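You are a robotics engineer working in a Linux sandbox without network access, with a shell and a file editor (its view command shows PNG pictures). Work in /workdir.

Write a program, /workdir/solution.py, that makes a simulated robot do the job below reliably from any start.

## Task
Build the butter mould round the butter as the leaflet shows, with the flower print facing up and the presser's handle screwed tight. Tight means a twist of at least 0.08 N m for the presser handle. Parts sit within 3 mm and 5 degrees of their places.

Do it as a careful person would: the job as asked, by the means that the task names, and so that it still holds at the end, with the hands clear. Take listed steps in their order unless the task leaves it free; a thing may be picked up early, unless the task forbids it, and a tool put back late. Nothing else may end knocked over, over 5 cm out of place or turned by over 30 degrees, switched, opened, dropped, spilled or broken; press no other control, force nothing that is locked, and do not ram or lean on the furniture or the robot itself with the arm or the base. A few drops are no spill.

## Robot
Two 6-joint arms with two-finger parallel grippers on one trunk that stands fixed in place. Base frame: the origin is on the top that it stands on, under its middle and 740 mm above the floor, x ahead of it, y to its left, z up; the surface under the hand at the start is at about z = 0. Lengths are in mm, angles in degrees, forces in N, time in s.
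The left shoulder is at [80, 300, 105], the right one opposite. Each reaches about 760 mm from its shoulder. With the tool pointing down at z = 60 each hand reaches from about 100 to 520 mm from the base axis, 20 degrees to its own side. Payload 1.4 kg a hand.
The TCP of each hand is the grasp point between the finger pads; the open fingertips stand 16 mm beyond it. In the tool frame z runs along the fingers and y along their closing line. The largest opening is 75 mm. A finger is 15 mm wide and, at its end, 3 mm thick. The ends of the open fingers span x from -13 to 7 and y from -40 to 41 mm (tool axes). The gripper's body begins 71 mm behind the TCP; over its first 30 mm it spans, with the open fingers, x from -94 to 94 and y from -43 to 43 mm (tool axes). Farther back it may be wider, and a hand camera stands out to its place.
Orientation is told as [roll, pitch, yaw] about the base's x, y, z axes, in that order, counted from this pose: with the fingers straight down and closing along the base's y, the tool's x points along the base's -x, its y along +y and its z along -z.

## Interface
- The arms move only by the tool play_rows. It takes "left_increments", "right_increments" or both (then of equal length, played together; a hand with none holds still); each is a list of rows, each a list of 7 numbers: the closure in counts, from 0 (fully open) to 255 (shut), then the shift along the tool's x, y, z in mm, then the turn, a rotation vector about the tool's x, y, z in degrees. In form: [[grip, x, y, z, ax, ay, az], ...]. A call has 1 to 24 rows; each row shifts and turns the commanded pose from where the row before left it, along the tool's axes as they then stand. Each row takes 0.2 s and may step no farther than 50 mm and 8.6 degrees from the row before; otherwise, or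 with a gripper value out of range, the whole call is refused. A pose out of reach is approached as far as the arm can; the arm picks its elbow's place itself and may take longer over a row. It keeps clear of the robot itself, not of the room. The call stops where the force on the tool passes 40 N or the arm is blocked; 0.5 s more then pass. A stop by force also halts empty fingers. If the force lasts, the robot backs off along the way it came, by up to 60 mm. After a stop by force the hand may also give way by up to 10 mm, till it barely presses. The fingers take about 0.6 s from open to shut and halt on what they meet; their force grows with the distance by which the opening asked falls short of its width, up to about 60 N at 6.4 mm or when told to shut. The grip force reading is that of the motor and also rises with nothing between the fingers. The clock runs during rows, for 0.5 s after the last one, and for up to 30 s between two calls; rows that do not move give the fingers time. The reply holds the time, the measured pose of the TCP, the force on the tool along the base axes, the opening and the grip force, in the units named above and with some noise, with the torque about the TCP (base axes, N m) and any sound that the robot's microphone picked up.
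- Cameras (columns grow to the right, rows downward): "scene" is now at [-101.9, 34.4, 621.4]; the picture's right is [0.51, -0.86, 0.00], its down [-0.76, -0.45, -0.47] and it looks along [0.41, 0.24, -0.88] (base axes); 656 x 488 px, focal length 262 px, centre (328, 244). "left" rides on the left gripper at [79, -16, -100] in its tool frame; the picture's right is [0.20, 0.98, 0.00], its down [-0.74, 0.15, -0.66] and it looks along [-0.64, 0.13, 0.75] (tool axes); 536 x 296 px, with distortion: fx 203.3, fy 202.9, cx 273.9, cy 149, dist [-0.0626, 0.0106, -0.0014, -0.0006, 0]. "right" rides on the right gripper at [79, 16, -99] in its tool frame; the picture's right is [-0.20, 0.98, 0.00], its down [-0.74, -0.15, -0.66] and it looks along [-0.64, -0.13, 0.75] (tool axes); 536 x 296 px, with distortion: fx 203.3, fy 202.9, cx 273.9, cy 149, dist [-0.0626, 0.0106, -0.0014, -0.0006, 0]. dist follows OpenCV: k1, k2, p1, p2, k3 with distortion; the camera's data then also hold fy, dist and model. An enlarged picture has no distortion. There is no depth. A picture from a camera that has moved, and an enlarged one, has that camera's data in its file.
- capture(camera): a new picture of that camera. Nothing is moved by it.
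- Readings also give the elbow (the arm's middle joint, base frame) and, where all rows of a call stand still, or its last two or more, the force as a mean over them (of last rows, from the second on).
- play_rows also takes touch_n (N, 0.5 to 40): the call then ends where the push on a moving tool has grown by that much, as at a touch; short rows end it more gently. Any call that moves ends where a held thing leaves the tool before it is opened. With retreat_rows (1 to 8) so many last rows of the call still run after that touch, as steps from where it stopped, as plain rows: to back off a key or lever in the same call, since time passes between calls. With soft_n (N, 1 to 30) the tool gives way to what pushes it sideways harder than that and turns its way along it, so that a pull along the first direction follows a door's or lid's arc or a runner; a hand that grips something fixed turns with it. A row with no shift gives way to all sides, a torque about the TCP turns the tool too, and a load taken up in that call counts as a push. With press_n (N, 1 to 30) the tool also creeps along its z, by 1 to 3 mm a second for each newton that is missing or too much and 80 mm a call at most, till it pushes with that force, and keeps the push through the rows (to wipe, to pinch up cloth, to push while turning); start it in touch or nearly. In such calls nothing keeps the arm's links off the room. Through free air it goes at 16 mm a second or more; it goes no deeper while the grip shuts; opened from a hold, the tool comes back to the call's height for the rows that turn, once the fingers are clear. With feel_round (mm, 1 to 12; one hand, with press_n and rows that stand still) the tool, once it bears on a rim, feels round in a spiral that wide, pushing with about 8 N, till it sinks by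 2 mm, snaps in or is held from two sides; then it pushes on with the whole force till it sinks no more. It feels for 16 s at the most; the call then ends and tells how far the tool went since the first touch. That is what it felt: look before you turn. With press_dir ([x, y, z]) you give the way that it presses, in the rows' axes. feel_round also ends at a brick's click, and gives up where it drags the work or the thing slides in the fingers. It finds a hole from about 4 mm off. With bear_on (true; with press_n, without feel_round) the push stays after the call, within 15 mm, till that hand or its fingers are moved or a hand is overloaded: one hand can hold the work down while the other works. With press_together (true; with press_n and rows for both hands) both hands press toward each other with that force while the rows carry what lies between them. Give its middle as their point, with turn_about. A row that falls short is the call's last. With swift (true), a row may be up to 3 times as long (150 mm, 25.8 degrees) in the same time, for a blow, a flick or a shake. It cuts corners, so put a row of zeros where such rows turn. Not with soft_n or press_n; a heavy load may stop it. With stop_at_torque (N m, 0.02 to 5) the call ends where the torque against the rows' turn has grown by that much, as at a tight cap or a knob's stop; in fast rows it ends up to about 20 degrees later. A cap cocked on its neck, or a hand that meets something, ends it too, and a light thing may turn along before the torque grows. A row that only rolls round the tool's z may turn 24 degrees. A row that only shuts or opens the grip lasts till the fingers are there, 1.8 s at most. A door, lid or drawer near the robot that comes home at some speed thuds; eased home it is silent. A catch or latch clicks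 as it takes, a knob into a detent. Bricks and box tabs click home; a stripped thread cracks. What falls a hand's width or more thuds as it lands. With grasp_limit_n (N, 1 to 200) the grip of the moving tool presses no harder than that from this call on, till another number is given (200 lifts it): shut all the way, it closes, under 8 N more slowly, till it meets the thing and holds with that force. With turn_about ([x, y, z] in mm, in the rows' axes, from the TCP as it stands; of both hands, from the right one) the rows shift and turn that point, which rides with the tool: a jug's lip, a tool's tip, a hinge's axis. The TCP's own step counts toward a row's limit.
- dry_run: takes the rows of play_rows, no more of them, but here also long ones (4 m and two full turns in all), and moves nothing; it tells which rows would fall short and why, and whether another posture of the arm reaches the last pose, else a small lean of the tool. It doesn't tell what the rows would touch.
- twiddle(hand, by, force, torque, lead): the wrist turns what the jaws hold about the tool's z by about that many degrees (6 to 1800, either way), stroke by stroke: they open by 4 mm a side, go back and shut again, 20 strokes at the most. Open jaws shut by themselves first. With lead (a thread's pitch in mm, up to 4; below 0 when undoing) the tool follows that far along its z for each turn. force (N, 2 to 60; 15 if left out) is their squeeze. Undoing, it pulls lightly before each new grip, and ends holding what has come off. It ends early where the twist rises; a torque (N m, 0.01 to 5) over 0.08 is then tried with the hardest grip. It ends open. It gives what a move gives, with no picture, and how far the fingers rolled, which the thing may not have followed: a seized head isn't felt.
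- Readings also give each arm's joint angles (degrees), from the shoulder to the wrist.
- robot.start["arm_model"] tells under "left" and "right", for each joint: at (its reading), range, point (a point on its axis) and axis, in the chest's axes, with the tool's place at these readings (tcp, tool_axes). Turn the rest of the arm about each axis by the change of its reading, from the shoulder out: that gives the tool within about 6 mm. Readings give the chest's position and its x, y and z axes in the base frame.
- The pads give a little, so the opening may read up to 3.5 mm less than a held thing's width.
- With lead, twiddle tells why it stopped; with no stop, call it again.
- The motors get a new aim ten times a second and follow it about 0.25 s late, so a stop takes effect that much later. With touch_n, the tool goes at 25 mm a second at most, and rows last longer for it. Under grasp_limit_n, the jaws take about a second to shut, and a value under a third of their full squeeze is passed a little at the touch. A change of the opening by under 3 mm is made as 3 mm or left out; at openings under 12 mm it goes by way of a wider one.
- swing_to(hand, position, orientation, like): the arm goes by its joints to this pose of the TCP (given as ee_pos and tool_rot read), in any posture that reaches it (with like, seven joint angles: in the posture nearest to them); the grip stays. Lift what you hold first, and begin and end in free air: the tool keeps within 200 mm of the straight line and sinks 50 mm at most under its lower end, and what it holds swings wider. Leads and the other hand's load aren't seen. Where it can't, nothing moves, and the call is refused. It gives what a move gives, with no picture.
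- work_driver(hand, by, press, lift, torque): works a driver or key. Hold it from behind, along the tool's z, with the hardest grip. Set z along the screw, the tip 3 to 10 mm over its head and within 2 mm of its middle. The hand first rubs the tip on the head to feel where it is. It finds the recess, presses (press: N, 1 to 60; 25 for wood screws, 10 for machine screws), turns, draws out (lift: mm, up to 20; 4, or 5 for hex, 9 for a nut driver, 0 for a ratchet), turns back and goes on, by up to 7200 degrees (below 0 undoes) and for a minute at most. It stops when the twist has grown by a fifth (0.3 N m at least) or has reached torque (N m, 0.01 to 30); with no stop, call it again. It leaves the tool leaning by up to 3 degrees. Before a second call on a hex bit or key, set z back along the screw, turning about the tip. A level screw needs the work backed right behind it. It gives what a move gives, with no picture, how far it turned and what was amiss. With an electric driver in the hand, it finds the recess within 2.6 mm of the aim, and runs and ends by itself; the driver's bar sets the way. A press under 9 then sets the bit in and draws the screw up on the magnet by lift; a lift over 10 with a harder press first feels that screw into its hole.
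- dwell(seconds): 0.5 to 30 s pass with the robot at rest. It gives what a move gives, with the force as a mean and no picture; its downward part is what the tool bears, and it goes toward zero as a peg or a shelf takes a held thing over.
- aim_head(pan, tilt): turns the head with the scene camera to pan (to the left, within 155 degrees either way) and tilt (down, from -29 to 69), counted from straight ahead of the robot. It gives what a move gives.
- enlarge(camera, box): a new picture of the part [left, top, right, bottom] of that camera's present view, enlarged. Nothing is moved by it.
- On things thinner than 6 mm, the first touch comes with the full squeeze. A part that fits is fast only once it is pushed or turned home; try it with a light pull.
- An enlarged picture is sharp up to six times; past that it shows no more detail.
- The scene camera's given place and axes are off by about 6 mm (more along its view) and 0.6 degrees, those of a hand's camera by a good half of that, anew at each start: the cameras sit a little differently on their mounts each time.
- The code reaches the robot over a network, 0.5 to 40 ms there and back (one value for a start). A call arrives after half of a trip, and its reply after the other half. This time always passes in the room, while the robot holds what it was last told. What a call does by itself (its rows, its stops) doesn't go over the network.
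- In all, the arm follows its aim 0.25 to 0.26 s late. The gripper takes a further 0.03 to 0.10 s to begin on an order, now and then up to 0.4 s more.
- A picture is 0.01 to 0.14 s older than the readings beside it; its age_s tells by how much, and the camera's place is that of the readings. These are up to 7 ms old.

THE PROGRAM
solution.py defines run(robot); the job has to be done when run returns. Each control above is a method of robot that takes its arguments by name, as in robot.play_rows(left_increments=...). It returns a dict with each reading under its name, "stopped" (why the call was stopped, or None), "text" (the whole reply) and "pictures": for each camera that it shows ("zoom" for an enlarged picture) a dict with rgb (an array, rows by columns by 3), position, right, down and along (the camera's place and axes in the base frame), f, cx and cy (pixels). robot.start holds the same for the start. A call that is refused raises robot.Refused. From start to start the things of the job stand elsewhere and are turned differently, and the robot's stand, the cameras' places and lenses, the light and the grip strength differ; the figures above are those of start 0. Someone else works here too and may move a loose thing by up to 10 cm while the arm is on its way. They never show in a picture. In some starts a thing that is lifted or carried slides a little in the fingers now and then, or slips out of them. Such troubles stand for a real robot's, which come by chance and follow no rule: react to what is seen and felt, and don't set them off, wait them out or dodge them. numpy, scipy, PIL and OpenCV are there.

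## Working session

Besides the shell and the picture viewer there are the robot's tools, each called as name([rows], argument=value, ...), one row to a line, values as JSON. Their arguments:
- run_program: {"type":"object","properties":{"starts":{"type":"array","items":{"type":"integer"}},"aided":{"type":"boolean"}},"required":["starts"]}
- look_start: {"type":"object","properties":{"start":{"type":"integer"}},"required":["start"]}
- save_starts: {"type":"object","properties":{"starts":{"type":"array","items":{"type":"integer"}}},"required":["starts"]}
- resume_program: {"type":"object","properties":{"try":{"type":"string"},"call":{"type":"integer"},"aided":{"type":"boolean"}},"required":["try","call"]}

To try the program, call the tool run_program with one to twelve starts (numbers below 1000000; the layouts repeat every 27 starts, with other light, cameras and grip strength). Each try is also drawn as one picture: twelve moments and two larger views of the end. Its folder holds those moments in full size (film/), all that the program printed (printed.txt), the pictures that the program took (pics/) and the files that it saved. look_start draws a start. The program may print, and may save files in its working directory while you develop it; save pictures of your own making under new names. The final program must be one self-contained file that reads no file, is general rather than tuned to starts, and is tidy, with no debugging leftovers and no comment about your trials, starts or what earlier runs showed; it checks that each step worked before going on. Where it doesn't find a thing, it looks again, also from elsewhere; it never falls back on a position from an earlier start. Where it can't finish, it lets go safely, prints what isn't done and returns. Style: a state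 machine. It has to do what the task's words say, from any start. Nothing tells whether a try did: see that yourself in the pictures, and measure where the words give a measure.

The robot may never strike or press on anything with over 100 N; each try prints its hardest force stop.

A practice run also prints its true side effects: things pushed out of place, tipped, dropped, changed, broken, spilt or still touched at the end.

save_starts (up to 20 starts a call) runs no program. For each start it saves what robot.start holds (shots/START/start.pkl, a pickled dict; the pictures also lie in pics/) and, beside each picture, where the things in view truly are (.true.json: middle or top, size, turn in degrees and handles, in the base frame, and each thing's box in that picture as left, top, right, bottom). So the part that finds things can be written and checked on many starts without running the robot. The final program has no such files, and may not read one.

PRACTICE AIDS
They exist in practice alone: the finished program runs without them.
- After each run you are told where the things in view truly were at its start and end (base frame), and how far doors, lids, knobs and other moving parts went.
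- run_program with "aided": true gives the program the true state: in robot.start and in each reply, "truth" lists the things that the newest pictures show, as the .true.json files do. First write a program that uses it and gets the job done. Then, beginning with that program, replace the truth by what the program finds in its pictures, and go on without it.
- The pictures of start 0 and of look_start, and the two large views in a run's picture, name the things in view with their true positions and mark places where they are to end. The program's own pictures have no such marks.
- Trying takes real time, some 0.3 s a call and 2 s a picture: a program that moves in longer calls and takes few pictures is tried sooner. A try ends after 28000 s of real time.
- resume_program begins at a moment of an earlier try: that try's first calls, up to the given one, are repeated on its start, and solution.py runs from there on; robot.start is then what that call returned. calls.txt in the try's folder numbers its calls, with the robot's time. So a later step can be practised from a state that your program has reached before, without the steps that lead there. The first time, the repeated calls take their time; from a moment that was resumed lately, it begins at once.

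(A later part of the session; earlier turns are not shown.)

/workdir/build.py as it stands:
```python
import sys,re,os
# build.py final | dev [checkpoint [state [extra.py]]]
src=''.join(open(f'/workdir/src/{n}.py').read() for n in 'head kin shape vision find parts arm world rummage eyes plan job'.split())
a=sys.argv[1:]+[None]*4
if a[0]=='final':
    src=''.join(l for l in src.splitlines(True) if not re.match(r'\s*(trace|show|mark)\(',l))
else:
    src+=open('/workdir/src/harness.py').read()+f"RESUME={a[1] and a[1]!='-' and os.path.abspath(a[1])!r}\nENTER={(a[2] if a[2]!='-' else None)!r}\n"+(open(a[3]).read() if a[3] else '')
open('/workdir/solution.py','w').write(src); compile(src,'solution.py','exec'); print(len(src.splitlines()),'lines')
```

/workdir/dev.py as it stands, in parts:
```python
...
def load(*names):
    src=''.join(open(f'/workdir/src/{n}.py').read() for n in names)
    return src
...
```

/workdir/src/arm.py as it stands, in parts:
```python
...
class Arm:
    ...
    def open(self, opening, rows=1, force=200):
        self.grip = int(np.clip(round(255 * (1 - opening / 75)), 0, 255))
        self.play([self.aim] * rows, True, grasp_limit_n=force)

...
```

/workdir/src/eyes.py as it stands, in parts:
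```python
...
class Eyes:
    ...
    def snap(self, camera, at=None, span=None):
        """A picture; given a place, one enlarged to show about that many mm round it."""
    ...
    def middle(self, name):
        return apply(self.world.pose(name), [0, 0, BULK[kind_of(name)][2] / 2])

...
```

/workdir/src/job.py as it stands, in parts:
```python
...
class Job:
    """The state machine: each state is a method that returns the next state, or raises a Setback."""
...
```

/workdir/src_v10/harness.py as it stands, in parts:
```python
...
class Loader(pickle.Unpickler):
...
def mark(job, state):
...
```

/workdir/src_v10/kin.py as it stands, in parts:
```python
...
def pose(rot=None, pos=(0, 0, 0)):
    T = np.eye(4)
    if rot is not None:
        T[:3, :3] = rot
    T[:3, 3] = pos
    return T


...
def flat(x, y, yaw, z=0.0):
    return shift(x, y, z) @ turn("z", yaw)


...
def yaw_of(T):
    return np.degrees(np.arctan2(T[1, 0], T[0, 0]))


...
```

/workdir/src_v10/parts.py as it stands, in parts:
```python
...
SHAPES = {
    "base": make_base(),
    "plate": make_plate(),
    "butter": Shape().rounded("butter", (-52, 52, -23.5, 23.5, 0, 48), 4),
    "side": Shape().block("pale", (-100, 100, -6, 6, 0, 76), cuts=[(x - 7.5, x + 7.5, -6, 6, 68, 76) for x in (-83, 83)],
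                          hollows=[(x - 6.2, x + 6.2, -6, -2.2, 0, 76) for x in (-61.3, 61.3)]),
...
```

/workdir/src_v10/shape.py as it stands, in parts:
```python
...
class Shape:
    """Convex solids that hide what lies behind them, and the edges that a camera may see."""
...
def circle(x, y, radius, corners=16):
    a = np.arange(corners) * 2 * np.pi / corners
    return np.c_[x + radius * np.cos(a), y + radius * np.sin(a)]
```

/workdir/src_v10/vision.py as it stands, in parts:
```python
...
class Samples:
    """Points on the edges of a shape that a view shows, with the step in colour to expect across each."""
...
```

```bash
cd /workdir; cat src/shape.py | sed -n 1,181p; sed -n 50,194p src/vision.py
```

```text
# ---------------------------------------------------------------- shapes

COLOURS = {"table": (78, 80, 92), "hand": (62, 64, 76), "base": (182, 125, 88), "pale": (222, 180, 132),
           "dark": (120, 76, 58), "butter": (232, 220, 125), "brass": (150, 112, 30), "white": (220, 220, 228),
           "hollow": (72, 48, 34)}
COLOUR_AXES = np.array([[0.33, 0.45, 0.22], [0.6, 0.0, -0.6], [-0.45, 0.9, -0.45]], np.float32)


def tint_of(rgb):
    """Brightness, and two measures of hue that a shadow hardly changes."""
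    tint = np.asarray(rgb, np.float32) @ COLOUR_AXES.T
    tint[..., 1:] *= 170 / (tint[..., :1] + 30)
    return tint


TINT = {name: tint_of(rgb) for name, rgb in COLOURS.items()}


def box_planes(b):
    """Six planes (normal, offset) of the box x0, x1, y0, y1, z0, z1."""
    normals = np.repeat(np.eye(3), 2, axis=0) * np.tile([-1, 1], 3)[:, None]
    return np.c_[normals, np.asarray(b, float) * np.tile([-1, 1], 3)]


def prism_planes(bottom, top):
    """Six planes of a convex solid between two quadrilaterals."""
    bottom, top = np.array(bottom, float), np.array(top, float)
    corners = np.r_[bottom, top]
    faces = [bottom, top] + [corners[[i, (i + 1) % 4, (i + 1) % 4 + 4, i + 4]] for i in range(4)]
    planes = []
    for face in faces:
        n = np.cross(face[2] - face[0], face[3] - face[1])
        n *= np.sign(n @ (face.mean(0) - corners.mean(0))) / np.linalg.norm(n)
        planes.append([*n, (face @ n).mean()])
    return np.array(planes)


class Shape:
    """Convex solids that hide what lies behind them, and the edges that a camera may see."""

    def __init__(self):
        self.planes, self.tints = np.zeros((0, 6, 4)), np.zeros((0, 3))
        self.edges = np.zeros((0, 4, 3))
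        self.creased, self.contrast = np.zeros(0, bool), np.zeros((0, 3))
        self.hollows = np.zeros((0, 6, 4))

    def solid(self, planes, colour):
        self.planes = np.r_[self.planes, [planes]]
        self.tints = np.r_[self.tints, [TINT[colour]]]
        return self

    def lines(self, edges, creased=True, contrast=(0, 0, 0)):
        """Each edge is its two ends and the normals of the two faces that meet in it."""
        edges = np.array(edges, float).reshape(-1, 4, 3)
        self.edges = np.r_[self.edges, edges]
        self.creased = np.r_[self.creased, np.broadcast_to(creased, len(edges))]
        self.contrast = np.r_[self.contrast, np.broadcast_to(contrast, (len(edges), 3))]
        return self

    def block(self, colour, box, cuts=(), hollows=(), bevel=0.2):
        """A box less some other boxes; the hollows among those lie in shadow."""
        cuts = [*cuts, *hollows]
        grid = [np.unique(np.clip([b[2 * a + k] for b in [box, *cuts] for k in (0, 1)], box[2 * a], box[2 * a + 1]))
                for a in range(3)]
        mid = np.stack(np.meshgrid(*[(g[1:] + g[:-1]) / 2 for g in grid], indexing="ij"), -1)
        full = np.ones(mid.shape[:3], bool)
        for c in cuts:
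            full &= ~((mid > c[0::2]) & (mid < c[1::2])).all(-1)
        left = full.copy()
        while left.any():
            lo = np.argwhere(left)[0]
            hi = lo + 1
            for a in range(3):
                while hi[a] < full.shape[a] and full[tuple(map(slice, lo, hi + np.eye(3, dtype=int)[a]))].all():
                    hi[a] += 1
            left[tuple(map(slice, lo, hi))] = False
            self.solid(box_planes([grid[a][k] for a in range(3) for k in (lo[a], hi[a])]), colour)
        padded = np.pad(full, 1)
        for a in range(3):
            b, c = (a + 1) % 3, (a + 2) % 3
            cells = padded.transpose(a, b, c)
            for j, k in np.ndindex(len(grid[b]), len(grid[c])):
                round_edge = cells[:, j:j + 2, k:k + 2].reshape(-1, 4)
                kind = np.where(round_edge.sum(1) == 1, round_edge.argmax(1), -1)
                changes = np.flatnonzero(np.diff(kind))
                for i0, i1 in zip(changes, changes[1:]):
                    if kind[i1] >= 0:
                        edge = np.zeros((4, 3))
                        edge[2, b], edge[3, c] = 1 - 2 * (kind[i1] // 2), 1 - 2 * (kind[i1] % 2)
                        edge[:2, a], edge[:2, b], edge[:2, c] = grid[a][[i0, i1]], grid[b][j], grid[c][k]
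                        edge[:2] -= bevel * (edge[2] + edge[3])
                        self.lines(edge)
        for h in hollows:
            self.hollows = np.r_[self.hollows, [box_planes(np.array(h) + np.tile([-0.1, 0.1], 3))]]
        return self

    def rounded(self, colour, box, radius):
        """A box whose edges are rounded off, so that only its outline is sharp."""
        core = Shape().block(colour, np.array(box) + np.tile([radius, -radius], 3), bevel=0)
        for a, b, n1, n2 in core.edges:
            arc = [np.cos(t) * n1 + np.sin(t) * n2 for t in np.linspace(0, np.pi / 2, 9)]
            self.lines([[a + radius * arc[k], b + radius * arc[k], arc[k - 1], arc[k + 1]] for k in (1, 3, 5, 7)], False)
        return self.solid(box_planes(np.array(box) + np.tile([0.3, -0.3], 3) * radius), colour)

    def lathe(self, colour, profile, at=(0, 0), facets=24):
        """A body turned about z, from (radius, height) points that run upward."""
        profile = np.array(profile, float)
        step = np.diff(profile, axis=0)
        slope = np.c_[step[:, 1], -step[:, 0]] / np.linalg.norm(step, axis=1)[:, None]
        slope = np.r_[[[0, -1]], slope, [[0, 1]]]

        def spun(v, k, origin=(0, 0)):
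            a = 2 * np.pi * k / facets
            return [origin[0] + v[0] * np.cos(a), origin[1] + v[0] * np.sin(a), v[1]]

        rings = [[spun(p, k, at), spun(p, k + 1, at), spun(slope[i], k + 0.5), spun(slope[i + 1], k + 0.5)]
                 for i, p in enumerate(profile) for k in range(facets) if slope[i, 1] < slope[i + 1, 1]]
        ribs = [[spun(profile[i], k, at), spun(profile[i + 1], k, at), spun(slope[i + 1], k - 0.5),
                 spun(slope[i + 1], k + 0.5)] for i in range(len(step)) for k in range(facets)]
        self.lines(rings + ribs, False)
        for (r0, z0), (r1, z1) in zip(profile, profile[1:]):
            for phase in (0, 1, 2):
                ends = [[spun((1.03 * r, z), facets * (k + phase / 3) / 4, at) for k in range(4)]
                        for r, z in ((r0, z0), (r1, z1))]
                self.solid(prism_planes(*ends), colour)
        return self

    def prism(self, colour, bottom, top, outlined=True):
        """A convex solid between two quadrilaterals, of which only the flanks' outline is looked for."""
        planes = prism_planes(bottom, top)
        if outlined:
            self.lines([[bottom[i], top[i], planes[2 + i, :3], planes[2 + (i - 1) % 4, :3]] for i in range(4)], False)
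        return self.solid(planes, colour)

    def marking(self, outline, z, inside, outside):
        """A patch of another colour on an upward face; its outline runs anticlockwise."""
        points = np.c_[outline, np.full(len(outline), z)]
        return self.lines([[a, b, UP, UP] for a, b in zip(points, np.roll(points, -1, 0))],
                          True, TINT[inside] - TINT[outside])

    def moved(self, T):
        out = Shape()
        out.__dict__.update(self.__dict__)
        for name in ("planes", "hollows"):
            normals = getattr(self, name)[..., :3] @ T[:3, :3].T
            setattr(out, name, np.concatenate([normals, (getattr(self, name)[..., 3] + normals @ T[:3, 3])[..., None]], -1))
        out.edges = self.edges @ T[:3, :3].T
        out.edges[:, :2] += T[:3, 3]
        return out

    @staticmethod
    def joined(shapes):
        out = Shape()
        for name, empty in list(out.__dict__.items()):
            setattr(out, name, np.concatenate([empty] + [getattr(s, name) for s in shapes]))
        return out

    def cast(self, origin, rays):
        """For each ray: how many of its lengths to the first solid, and the colour to expect there."""
        if not len(self.planes):
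            return np.full(len(rays), np.inf), np.tile(TINT["table"], (len(rays), 1))
        normals = self.planes[..., :3]
        rate = (rays @ normals.reshape(-1, 3).T).reshape(len(rays), -1, 6)
        rate[rate == 0] = 1e-12
        t = (self.planes[..., 3] - normals @ origin) / rate
        enter = np.where(rate < 0, t, -np.inf).max(2)
        leave = np.where(rate > 0, t, np.inf).min(2)
        enter[(enter > leave) | (enter < 0)] = np.inf
        first, reach = enter.argmin(1), enter.min(1)
        tint = np.where(np.isfinite(reach)[:, None], self.tints[first], TINT["table"])
        spots = origin + rays * np.minimum(reach, 1e3)[:, None]
        for h in self.hollows:
            tint[(spots @ h[:, :3].T < h[:, 3]).all(1)] = TINT["hollow"]
        return reach, tint


def circle(x, y, radius, corners=16):
    a = np.arange(corners) * 2 * np.pi / corners
    return np.c_[x + radius * np.cos(a), y + radius * np.sin(a)]

def adjoint(T):
    """Carries a small motion (mm, degrees) from the axes of T into the axes that T is given in."""
    R, p = T[:3, :3], T[:3, 3]
    return np.block([[R, np.radians(np.cross(p, R.T).T)], [np.zeros((3, 3)), R]])


def spread(sigmas, T=np.eye(4)):
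    """The covariance of independent errors that act along and about the axes of T."""
    A = adjoint(T) * np.asarray(sigmas, float)
    return A @ A.T


class Samples:
    """Points on the edges of a shape that a view shows, with the step in colour to expect across each."""

    def __init__(self, shape, T, view, others, spacing):
        self.view = view
        placed = shape.moved(T)
        eye = view.T[:3, 3]
        a, b, n1, n2 = placed.edges.transpose(1, 0, 2)
        front1, front2 = ((eye - a) * n1).sum(1) > 0, ((eye - a) * n2).sum(1) > 0
        shown = (front1 != front2) | (placed.creased & front1)
        length = np.linalg.norm(b - a, axis=1)
        depth = np.maximum(np.linalg.norm((a + b) / 2 - eye, axis=1), 40.0)
        count = np.where(shown, np.ceil(length * view.f / depth / spacing), 0).astype(int)
        edge = np.repeat(np.arange(len(a)), count)
        along = (np.arange(len(edge)) - np.repeat(np.cumsum(count) - count, count) + 0.5) / count[edge]
        way = (b - a)[edge] / length[edge, None]
        points = a[edge] + way * (along * length[edge])[:, None]
        pixels = view.project(points)
        tangent = (view.project(points + 0.1 * way) - pixels) * 10
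        stretch = np.linalg.norm(tangent, axis=1) + 1e-9
        normals = np.c_[tangent[:, 1], -tangent[:, 0]] / stretch[:, None]
        weight = np.minimum(stretch * length[edge] / count[edge] / spacing, 1.5)
        keep = view.covers(pixels) & ((points - eye) @ view.T[:3, 2] > 20)
        edge, points, pixels, normals, weight = (v[keep] for v in (edge, points, pixels, normals, weight))
        keep = np.zeros(len(edge), bool)
        step = np.zeros((len(edge), 3))
        if len(edge):
            scene = Shape.joined([placed, others])
            distance = (points - eye) @ view.T[:3, 2]
            clear = (n1 + n2)[edge] * 0.35
            keep = scene.cast(eye, points + clear - eye)[0] > 0.995
            tint1, tint2 = (scene.cast(eye, view.rays(pixels + s * normals))[1] for s in (2.0, -2.0))
            for s in (3.5, -3.5):
                keep &= others.cast(eye, view.rays(pixels + s * normals))[0] > distance - 3
            step = np.where(placed.contrast[edge].any(1)[:, None], placed.contrast[edge], tint1 - tint2)
            weight = weight * np.where(np.linalg.norm(step, axis=1) > 15, 1.0, 0.5)
        self.edge, self.pixels, self.normals, self.weight = (v[keep] for v in (edge, pixels, normals, weight))
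        self.points = apply(inv(T), points[keep])
        height = np.linalg.norm(step[keep], axis=1)
        self.unsigned = np.interp(height, [15, 30, 60], [1, 0.7, 0]).astype(np.float32)
        self.scale = view.f / np.linalg.norm(points[keep] - eye, axis=1)
        self.step = (step[keep] / np.maximum(height, 1)[:, None]).astype(np.float32)

    def response(self, pixels, blur):
        """How much each place looks like the sample's edge, in steps of colour."""
        g = self.view.gradient(blur, pixels, self.normals)
        size = np.sqrt((g * g).sum(2))
        agree = (g * self.step[:, None]).sum(2)
        return np.clip(1.5 * agree, self.unsigned[:, None] * size, size)

    def motion(self, T):
        """Pixels per mm and per degree that the samples move with the shape."""
        here = self.view.project(apply(T, self.points))
        return np.stack([(self.view.project(apply(T @ twist(d), self.points)) - here) * 100 for d in np.eye(6) / 100], -1)

    def offsets(self, T, reach):
        """The distance along each normal to the edge in the picture, and how far to trust it."""
        way = np.arange(-reach - 1, reach + 1.01, 0.5)
        here = self.view.project(apply(T, self.points))
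        line = here[:, None] + self.normals[:, None] * way[None, :, None]
        side = (self.normals[:, ::-1] * [1.3, -1.3])[:, None]
        profile = sum(self.response(line + k * side, 0.8) for k in (-1, 0, 1)) / 3
        mid, before, after = profile[:, 1:-1], profile[:, :-2], profile[:, 2:]
        merit = (mid >= before) * (mid > after) * mid / (mid + 25) * np.exp(-0.5 * (way[1:-1] / (0.7 * reach)) ** 2)
        rows, best = np.arange(len(here)), merit.argmax(1)
        m, b, a = mid[rows, best], before[rows, best], after[rows, best]
        offset = way[best + 1] + 0.25 * (a - b) / np.maximum(2 * m - a - b, 1e-6)
        trust = np.where(merit[rows, best] > 0, m * m / (m * m + 15.0 ** 2), 0)
        return np.where(trust > 0, offset, 0), trust


Fit = namedtuple("Fit", "T cov support amount weakest")


def refine(shape, T, prior, cov, view, others, reaches):
    """Draw the shape's edges onto those in the picture, held by what was known before; a whole edge may be a little off."""
    known = np.linalg.inv(cov + 1e-8 * np.eye(6))
    for reach in reaches:
        s = Samples(shape, T, view, others, 7.0)
        if not len(s.edge):
            return Fit(T, cov, 0.0, 0.0, 0.0)
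        J = (s.motion(T) * s.normals[:, :, None]).sum(1)
        noise = (0.7 + 0.2 * reach) ** 2 + np.bincount(s.edge, s.weight)[s.edge] * (0.15 * s.scale) ** 2
        reach = np.hypot(reach, 0.6 * s.scale.mean())
        for _ in range(2):
            offset, trust = s.offsets(T, reach)
            away, move = untwist(inv(prior) @ T), np.zeros(6)
            for scale in np.array([0.6, 0.4, 0.3, 0.25]) * reach:
                w = s.weight * trust / (1 + ((offset - J @ move) / scale) ** 2) ** 2 / noise
                info = known + J.T @ (w[:, None] * J)
                move = np.linalg.solve(info, J.T @ (w * offset) - known @ away)
            T = T @ twist(move)
    met = s.weight * trust * np.exp(-0.5 * ((offset - J @ move) / np.hypot(1.2, 0.3 * s.scale)) ** 2)
    borne, due = (J[:, :3].T @ (w[:, None] * J[:, :3]) + 3 * np.mean(J[:, :3] ** 2) * np.eye(3) for w in (met, s.weight))
    weakest = np.linalg.eigvals(np.linalg.solve(due, borne)).real.min()
    return Fit(T, np.linalg.inv(info), met.sum() / s.weight.sum(), s.weight.sum(), weakest)


def guesses(shape, T, cov, view, others, most):
    """The likeliest poses on a grid along the three ways in which the picture is least sure."""
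    s = Samples(shape, T, view, others, 7.0)
    if len(s.edge) > 160:
        s = Samples(shape, T, view, others, 7.0 * len(s.edge) / 160)
    if len(s.edge) < 8:
        return [T]
    root = np.linalg.cholesky(cov + 1e-8 * np.eye(6))
    motion = s.motion(T) @ root
    _, size, ways = np.linalg.svd(motion.reshape(-1, 6) / np.sqrt(len(s.edge)), full_matrices=False)
    blur = float(np.clip(np.round((125 * size[:3].prod() / 6000) ** (1 / 3) / 1.5), 1.5, 6))
    axes = [np.linspace(-2.8, 2.8, 2 * min(int(2.8 * v / (1.5 * blur)) + 1, 20) + 1) for v in size[:3]]
    grid = np.stack(np.meshgrid(*axes, indexing="ij"), -1).reshape(-1, 3)
    grid = grid[np.linalg.norm(grid, axis=1) < 3.2]
    moves = grid @ ways[:3]
    r = s.response(s.pixels[:, None] + (motion @ moves.T).transpose(0, 2, 1), blur)
    score = s.weight @ (r / (r + 30)) / s.weight.sum() - 0.004 * (grid ** 2).sum(1)
    found, top = [], score.max()
    while len(found) < most and score.max() > 0.8 * top - 0.01:
        best = score.argmax()
        found.append(T @ twist(root @ moves[best]))
        score[np.linalg.norm((grid - grid[best]) * size[:3], axis=1) < 4 * blur] = -1
    return found


def fit(shape, T, cov, view, others, tries):
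    """The pose of a shape that is near T, with covariance cov in its own axes."""
    doubt = np.sqrt(np.trace(cov[:3, :3]) + np.trace(cov[3:, 3:]) / 3) * view.f / max(np.linalg.norm((T - view.T)[:3, 3]), 80)
    if tries and doubt > 3:
        rough = [refine(shape, start, T, cov, view, others, (9, 5, 3)) for start in guesses(shape, T, cov, view, others, tries)]
        start = max(rough, key=lambda f: f.support * np.sqrt(f.amount)).T
    else:
        start = refine(shape, T, T, cov, view, others, (np.clip(2.5 * doubt, 4, 10),)).T
    return refine(shape, start, T, cov, view, others, (4, 2.5))
```

```bash
cd /workdir; cat > tmp/sc.py <<'E'
def survey(self):
    self.eyes.survey(); w = self.world
    views = {n: self.eyes.snap("scene", self.eyes.middle(n), 400) for n in ("crock", "bowl", "leaflet", "saucer") if n in w.value}
    for v in views.values(): v.slopes = {}
    self.shots = views
    mark(self, self.choose)
Job.survey = survey
E
python3 build.py dev - - tmp/sc.py
```

```text
2598 lines
```

run_program(starts=[224,231,237], aided=true)

```text
start 224: the program ran to its end; ended at 38 s after 33 calls; force stops 0; side effects: none; picture: runs/051_start224/film.png
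truly, at the start (base frame, mm): butter mould base middle [492.0, 172.0, 18.0], turned -175.0 degrees; flower print plate middle [267.0, 42.0, 6.0], turned -102.0 degrees; chilled butter block middle [192.0, 86.0, 24.0], turned 63.0 degrees; grooved side board middle [461.0, 492.0, 46.0], turned -105.0 degrees; end board middle [360.0, 470.0, 42.0], turned -15.0 degrees; clamping yoke middle [148.0, 438.0, 21.0], turned -141.0 degrees; grooved side board middle [417.0, 504.0, 46.0], turned -105.0 degrees; end board middle [385.0, 561.0, 42.0], turned -15.0 degrees; clamping yoke middle [558.0, 560.0, 21.0], turned 168.0 degrees; presser plate middle [100.0, -71.0, 15.0], turned -11.0 degrees; presser handle middle [265.0, -203.0, 17.0], turned 8.0 degrees; milk setting bowl middle [550.0, -294.0, 42.0], turned -102.0 degrees; board rack middle [417.0, 504.0, 11.0], turned -105.0 degrees; butter saucer middle [359.0, -18.0, 6.0], turned -102.0 degrees
truly, at the end (base frame, mm): butter mould base middle [492.0, 172.0, 18.0], turned -175.0 degrees; flower print plate middle [267.0, 42.0, 6.0], turned -102.0 degrees; chilled butter block middle [192.0, 86.0, 24.0], turned 63.0 degrees; grooved side board middle [461.0, 492.0, 46.0], turned -105.0 degrees; end board middle [360.0, 470.0, 42.0], turned -15.0 degrees; clamping yoke middle [148.0, 438.0, 21.0], turned -141.0 degrees; grooved side board middle [417.0, 504.0, 46.0], turned -105.0 degrees; end board middle [385.0, 561.0, 42.0], turned -15.0 degrees; clamping yoke middle [558.0, 560.0, 21.0], turned 168.0 degrees; presser plate middle [100.0, -71.0, 15.0], turned -11.0 degrees; presser handle middle [265.0, -203.0, 17.0], turned 8.0 degrees

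start 231: the program ran to its end; ended at 34 s after 28 calls; force stops 0; side effects: none; picture: runs/051_start231/film.png
truly, at the start (base frame, mm): butter mould base middle [263.0, -75.0, 18.0], turned -23.0 degrees; flower print plate middle [464.0, -65.0, 6.0], turned -87.0 degrees; chilled butter block middle [264.0, -321.0, 24.0], turned 86.0 degrees; grooved side board middle [337.0, 241.0, 46.0], turned -92.0 degrees; end board middle [243.0, 197.0, 42.0], turned -2.0 degrees; clamping yoke middle [99.0, 97.0, 21.0], turned -167.0 degrees; grooved side board middle [291.0, 243.0, 46.0], turned -92.0 degrees; end board middle [246.0, 291.0, 42.0], turned -2.0 degrees; clamping yoke middle [163.0, 221.0, 21.0], turned 27.0 degrees; presser plate middle [338.0, -465.0, 15.0], turned -76.0 degrees; presser handle middle [461.0, -455.0, 17.0], turned -45.0 degrees; butter saucer middle [413.0, -287.0, 6.0], turned -79.0 degrees; board rack middle [291.0, 243.0, 11.0], turned -92.0 degrees; cream crock middle [528.0, 468.0, 97.0], turned -79.0 degrees; leaflet middle [615.0, 101.0, 133.0], turned -87.0 degrees; milk setting bowl middle [697.0, -467.0, 42.0], turned -79.0 degrees
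truly, at the end (base frame, mm): butter mould base middle [263.0, -75.0, 18.0], turned -23.0 degrees; flower print plate middle [464.0, -65.0, 6.0], turned -87.0 degrees; chilled butter block middle [264.0, -321.0, 24.0], turned 86.0 degrees; grooved side board middle [337.0, 241.0, 46.0], turned -92.0 degrees; end board middle [243.0, 197.0, 42.0], turned -2.0 degrees; clamping yoke middle [99.0, 97.0, 21.0], turned -167.0 degrees; grooved side board middle [291.0, 243.0, 46.0], turned -92.0 degrees; end board middle [246.0, 291.0, 42.0], turned -2.0 degrees; clamping yoke middle [163.0, 221.0, 21.0], turned 27.0 degrees; presser plate middle [338.0, -465.0, 15.0], turned -76.0 degrees; presser handle middle [461.0, -455.0, 17.0], turned -45.0 degrees

start 237: the program ran to its end; ended at 33 s after 27 calls; force stops 0; side effects: none; picture: runs/051_start237/film.png
truly, at the start (base frame, mm): butter mould base middle [327.0, 22.0, 18.0], turned -61.0 degrees; flower print plate middle [186.0, -211.0, 6.0], turned -170.0 degrees; chilled butter block middle [212.0, -408.0, 24.0], turned 112.0 degrees; grooved side board middle [320.0, 283.0, 46.0], turned -84.0 degrees; end board middle [234.0, 227.0, 42.0], turned 6.0 degrees; clamping yoke middle [452.0, 329.0, 21.0], turned -148.0 degrees; grooved side board middle [275.0, 278.0, 46.0], turned -84.0 degrees; end board middle [224.0, 320.0, 42.0], turned 6.0 degrees; clamping yoke middle [379.0, 476.0, 21.0], turned -24.0 degrees; presser plate middle [386.0, -448.0, 15.0], turned 84.0 degrees; presser handle middle [250.0, -271.0, 17.0], turned 102.0 degrees; butter saucer middle [371.0, -219.0, 6.0], turned -84.0 degrees; board rack middle [275.0, 278.0, 11.0], turned -84.0 degrees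; cream crock middle [548.0, 524.0, 97.0], turned -84.0 degrees; leaflet middle [660.0, 179.0, 133.0], turned -89.0 degrees; milk setting bowl middle [639.0, -422.0, 42.0], turned -84.0 degrees
truly, at the end (base frame, mm): butter mould base middle [327.0, 22.0, 18.0], turned -61.0 degrees; flower print plate middle [186.0, -211.0, 6.0], turned -170.0 degrees; chilled butter block middle [212.0, -408.0, 24.0], turned 112.0 degrees; grooved side board middle [320.0, 283.0, 46.0], turned -84.0 degrees; end board middle [234.0, 227.0, 42.0], turned 6.0 degrees; clamping yoke middle [452.0, 329.0, 21.0], turned -148.0 degrees; grooved side board middle [275.0, 278.0, 46.0], turned -84.0 degrees; end board middle [224.0, 320.0, 42.0], turned 6.0 degrees; clamping yoke middle [379.0, 476.0, 21.0], turned -24.0 degrees; presser plate middle [386.0, -448.0, 15.0], turned 84.0 degrees; presser handle middle [250.0, -271.0, 17.0], turned 102.0 degrees
```

```bash
cd /workdir; cat > tmp/c25.py <<'E'
exec(open('/workdir/tmp/rp.py').read().split("if __name__")[0])
rows=[]
for d in sorted(glob.glob('runs/051_*')):
    job,_,_=Loader(open(sorted(glob.glob(d+'/ck/*'))[-1],'rb')).load(); w=job.world; row=[]
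    txt=open(d+'/log.txt').read()
    for n,long in (('crock','crock'),('bowl','bowl'),('leaflet','leaflet')):
        m=_re.findall(long+r"\((-?\d+),(-?\d+),(-?\d+) y(-?\d+)",txt); v=job.shots[n]; v.T=w.pose(v.camera); im=v.rgb.copy()
        print(d[5:],n,m[:1],w.pose(n)[:2,3].round(),round(yaw_of(w.pose(n))))
        if m:
            x,y,z,a=map(int,m[0]); s=Samples(SHAPES[n],flat(x,y,a+180),v,Shape(),7.0)
            for p in s.pixels: cv2.circle(im,tuple(p.round().astype(int).tolist()),1,(0,255,0),-1)
        row.append(im[:,60:476])
    rows.append(np.hstack(row))
cv2.imwrite('tmp/a.png',np.vstack(rows)[...,::-1])
E
python3 tmp/c25.py
```

```text
051_start224 crock [] [670. 570.] 0
051_start224 bowl [('550', '-294', '42', '-102')] [ 560. -290.] 0
051_start224 leaflet [('755', '143', '133', '-102')] [778. 156.] 78
051_start231 crock [('528', '468', '97', '-79')] [510. 450.] 0
051_start231 bowl [('697', '-467', '42', '-79')] [ 690. -450.] 0
051_start231 leaflet [('615', '101', '133', '-87')] [598. 108.] 93
051_start237 crock [('548', '524', '97', '-84')] [530. 510.] 0
051_start237 bowl [('639', '-422', '42', '-84')] [ 630. -400.] 0
051_start237 leaflet [('660', '179', '133', '-89')] [646. 180.] 93
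```

View /workdir/tmp/a.png

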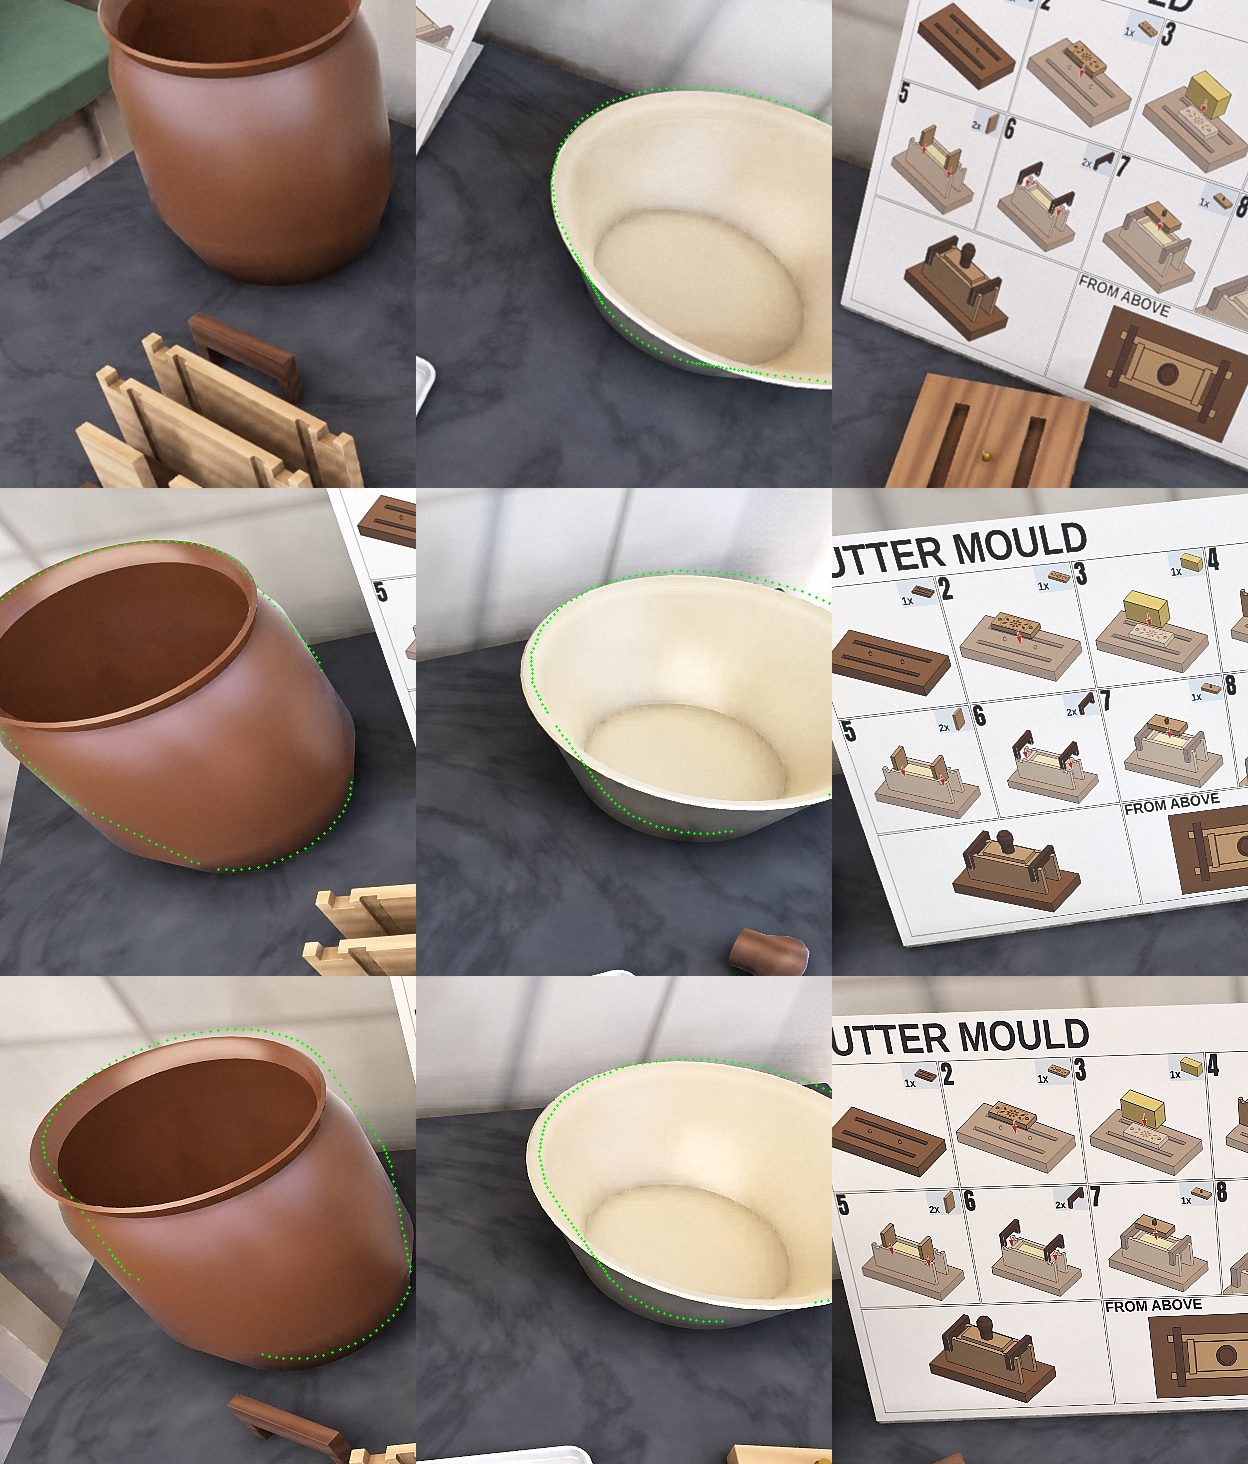

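```bash
cd /workdir && ls && wc -l src/*.py
```

```text
build.py
dev.py
dump.py
f.sh
fake.py
final_v10.py
lg.sh
lint.py
measure.py
mont.py
ov.py
pics
runs
shots
sm.sh
solution.py
src
src_v10
src_v3
src_v4
src_v5
src_v6
src_v7
src_v8
src_v9
start0
sub.py
tmp
   139 src/arm.py
    49 src/explore_lib.py
   402 src/eyes.py
   120 src/find.py
    86 src/harness.py
     6 src/head.py
   577 src/job.py
   116 src/kin.py
    96 src/parts.py
   380 src/plan.py
   138 src/rummage.py
   181 src/shape.py
   194 src/vision.py
   154 src/world.py
    40 src/x1.py
    40 src/x2.py
    22 src/x3.py
  2740 total
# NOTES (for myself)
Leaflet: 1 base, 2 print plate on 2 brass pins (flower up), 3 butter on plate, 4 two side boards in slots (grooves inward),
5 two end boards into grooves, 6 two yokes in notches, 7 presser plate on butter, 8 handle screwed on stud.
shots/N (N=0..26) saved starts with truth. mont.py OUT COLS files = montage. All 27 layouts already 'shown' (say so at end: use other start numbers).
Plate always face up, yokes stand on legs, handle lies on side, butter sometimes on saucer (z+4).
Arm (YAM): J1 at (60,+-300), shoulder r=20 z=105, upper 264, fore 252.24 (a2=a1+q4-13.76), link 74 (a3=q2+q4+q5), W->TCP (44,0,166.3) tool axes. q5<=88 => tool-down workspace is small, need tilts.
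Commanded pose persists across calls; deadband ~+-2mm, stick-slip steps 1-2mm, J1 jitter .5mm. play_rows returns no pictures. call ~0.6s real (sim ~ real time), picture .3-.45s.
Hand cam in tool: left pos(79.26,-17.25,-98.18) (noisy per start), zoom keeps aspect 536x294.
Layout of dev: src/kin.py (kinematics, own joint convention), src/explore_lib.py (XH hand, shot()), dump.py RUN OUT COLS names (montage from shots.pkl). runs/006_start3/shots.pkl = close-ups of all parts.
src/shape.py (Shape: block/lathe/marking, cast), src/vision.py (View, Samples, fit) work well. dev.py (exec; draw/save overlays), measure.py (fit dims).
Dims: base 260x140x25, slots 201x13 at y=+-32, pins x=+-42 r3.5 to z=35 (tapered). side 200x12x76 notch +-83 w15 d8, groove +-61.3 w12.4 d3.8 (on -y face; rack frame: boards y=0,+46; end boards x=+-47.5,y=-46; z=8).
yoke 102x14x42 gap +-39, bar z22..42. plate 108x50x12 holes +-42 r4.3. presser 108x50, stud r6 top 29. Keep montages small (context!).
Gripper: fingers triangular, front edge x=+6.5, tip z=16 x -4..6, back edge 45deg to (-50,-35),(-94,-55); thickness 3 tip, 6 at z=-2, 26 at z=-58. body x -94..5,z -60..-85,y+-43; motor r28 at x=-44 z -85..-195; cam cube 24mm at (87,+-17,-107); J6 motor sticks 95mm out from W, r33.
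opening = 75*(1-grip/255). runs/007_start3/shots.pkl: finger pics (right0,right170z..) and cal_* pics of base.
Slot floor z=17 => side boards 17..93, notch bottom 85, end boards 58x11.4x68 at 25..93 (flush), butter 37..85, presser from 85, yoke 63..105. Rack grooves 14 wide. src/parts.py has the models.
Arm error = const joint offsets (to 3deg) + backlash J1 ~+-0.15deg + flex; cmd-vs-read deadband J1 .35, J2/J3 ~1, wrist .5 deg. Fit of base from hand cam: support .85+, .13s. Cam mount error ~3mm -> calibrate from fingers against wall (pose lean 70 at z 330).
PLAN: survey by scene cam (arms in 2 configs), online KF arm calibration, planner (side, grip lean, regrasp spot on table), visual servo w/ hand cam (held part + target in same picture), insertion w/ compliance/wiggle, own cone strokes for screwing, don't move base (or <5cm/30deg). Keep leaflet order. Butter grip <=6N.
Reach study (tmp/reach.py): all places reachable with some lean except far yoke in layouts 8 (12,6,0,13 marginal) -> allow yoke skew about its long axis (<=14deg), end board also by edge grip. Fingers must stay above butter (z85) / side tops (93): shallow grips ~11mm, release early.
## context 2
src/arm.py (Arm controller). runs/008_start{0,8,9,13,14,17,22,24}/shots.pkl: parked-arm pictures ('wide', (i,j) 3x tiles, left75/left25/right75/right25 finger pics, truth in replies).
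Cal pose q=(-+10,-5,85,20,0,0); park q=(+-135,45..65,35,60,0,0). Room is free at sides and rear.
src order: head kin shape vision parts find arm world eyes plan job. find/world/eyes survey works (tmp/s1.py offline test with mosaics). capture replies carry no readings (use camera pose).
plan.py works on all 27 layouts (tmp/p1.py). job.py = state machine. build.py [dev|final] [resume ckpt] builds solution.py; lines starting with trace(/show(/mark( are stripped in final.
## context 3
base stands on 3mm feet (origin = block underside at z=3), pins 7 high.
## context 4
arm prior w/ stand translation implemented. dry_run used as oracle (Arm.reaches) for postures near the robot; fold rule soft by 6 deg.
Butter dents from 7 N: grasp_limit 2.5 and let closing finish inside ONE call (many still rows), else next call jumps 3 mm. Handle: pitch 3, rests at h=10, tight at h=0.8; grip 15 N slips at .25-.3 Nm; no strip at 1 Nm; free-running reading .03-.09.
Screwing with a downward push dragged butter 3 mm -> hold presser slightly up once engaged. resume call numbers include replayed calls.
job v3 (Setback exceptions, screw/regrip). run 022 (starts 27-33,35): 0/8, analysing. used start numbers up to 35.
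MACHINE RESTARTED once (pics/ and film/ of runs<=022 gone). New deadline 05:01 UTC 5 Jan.
022 findings: butter crushed by grasp_limit closing (use position control instead); note_slid accepted wild fits at low support; check too strict; side boards knocked out (27, 32).
```

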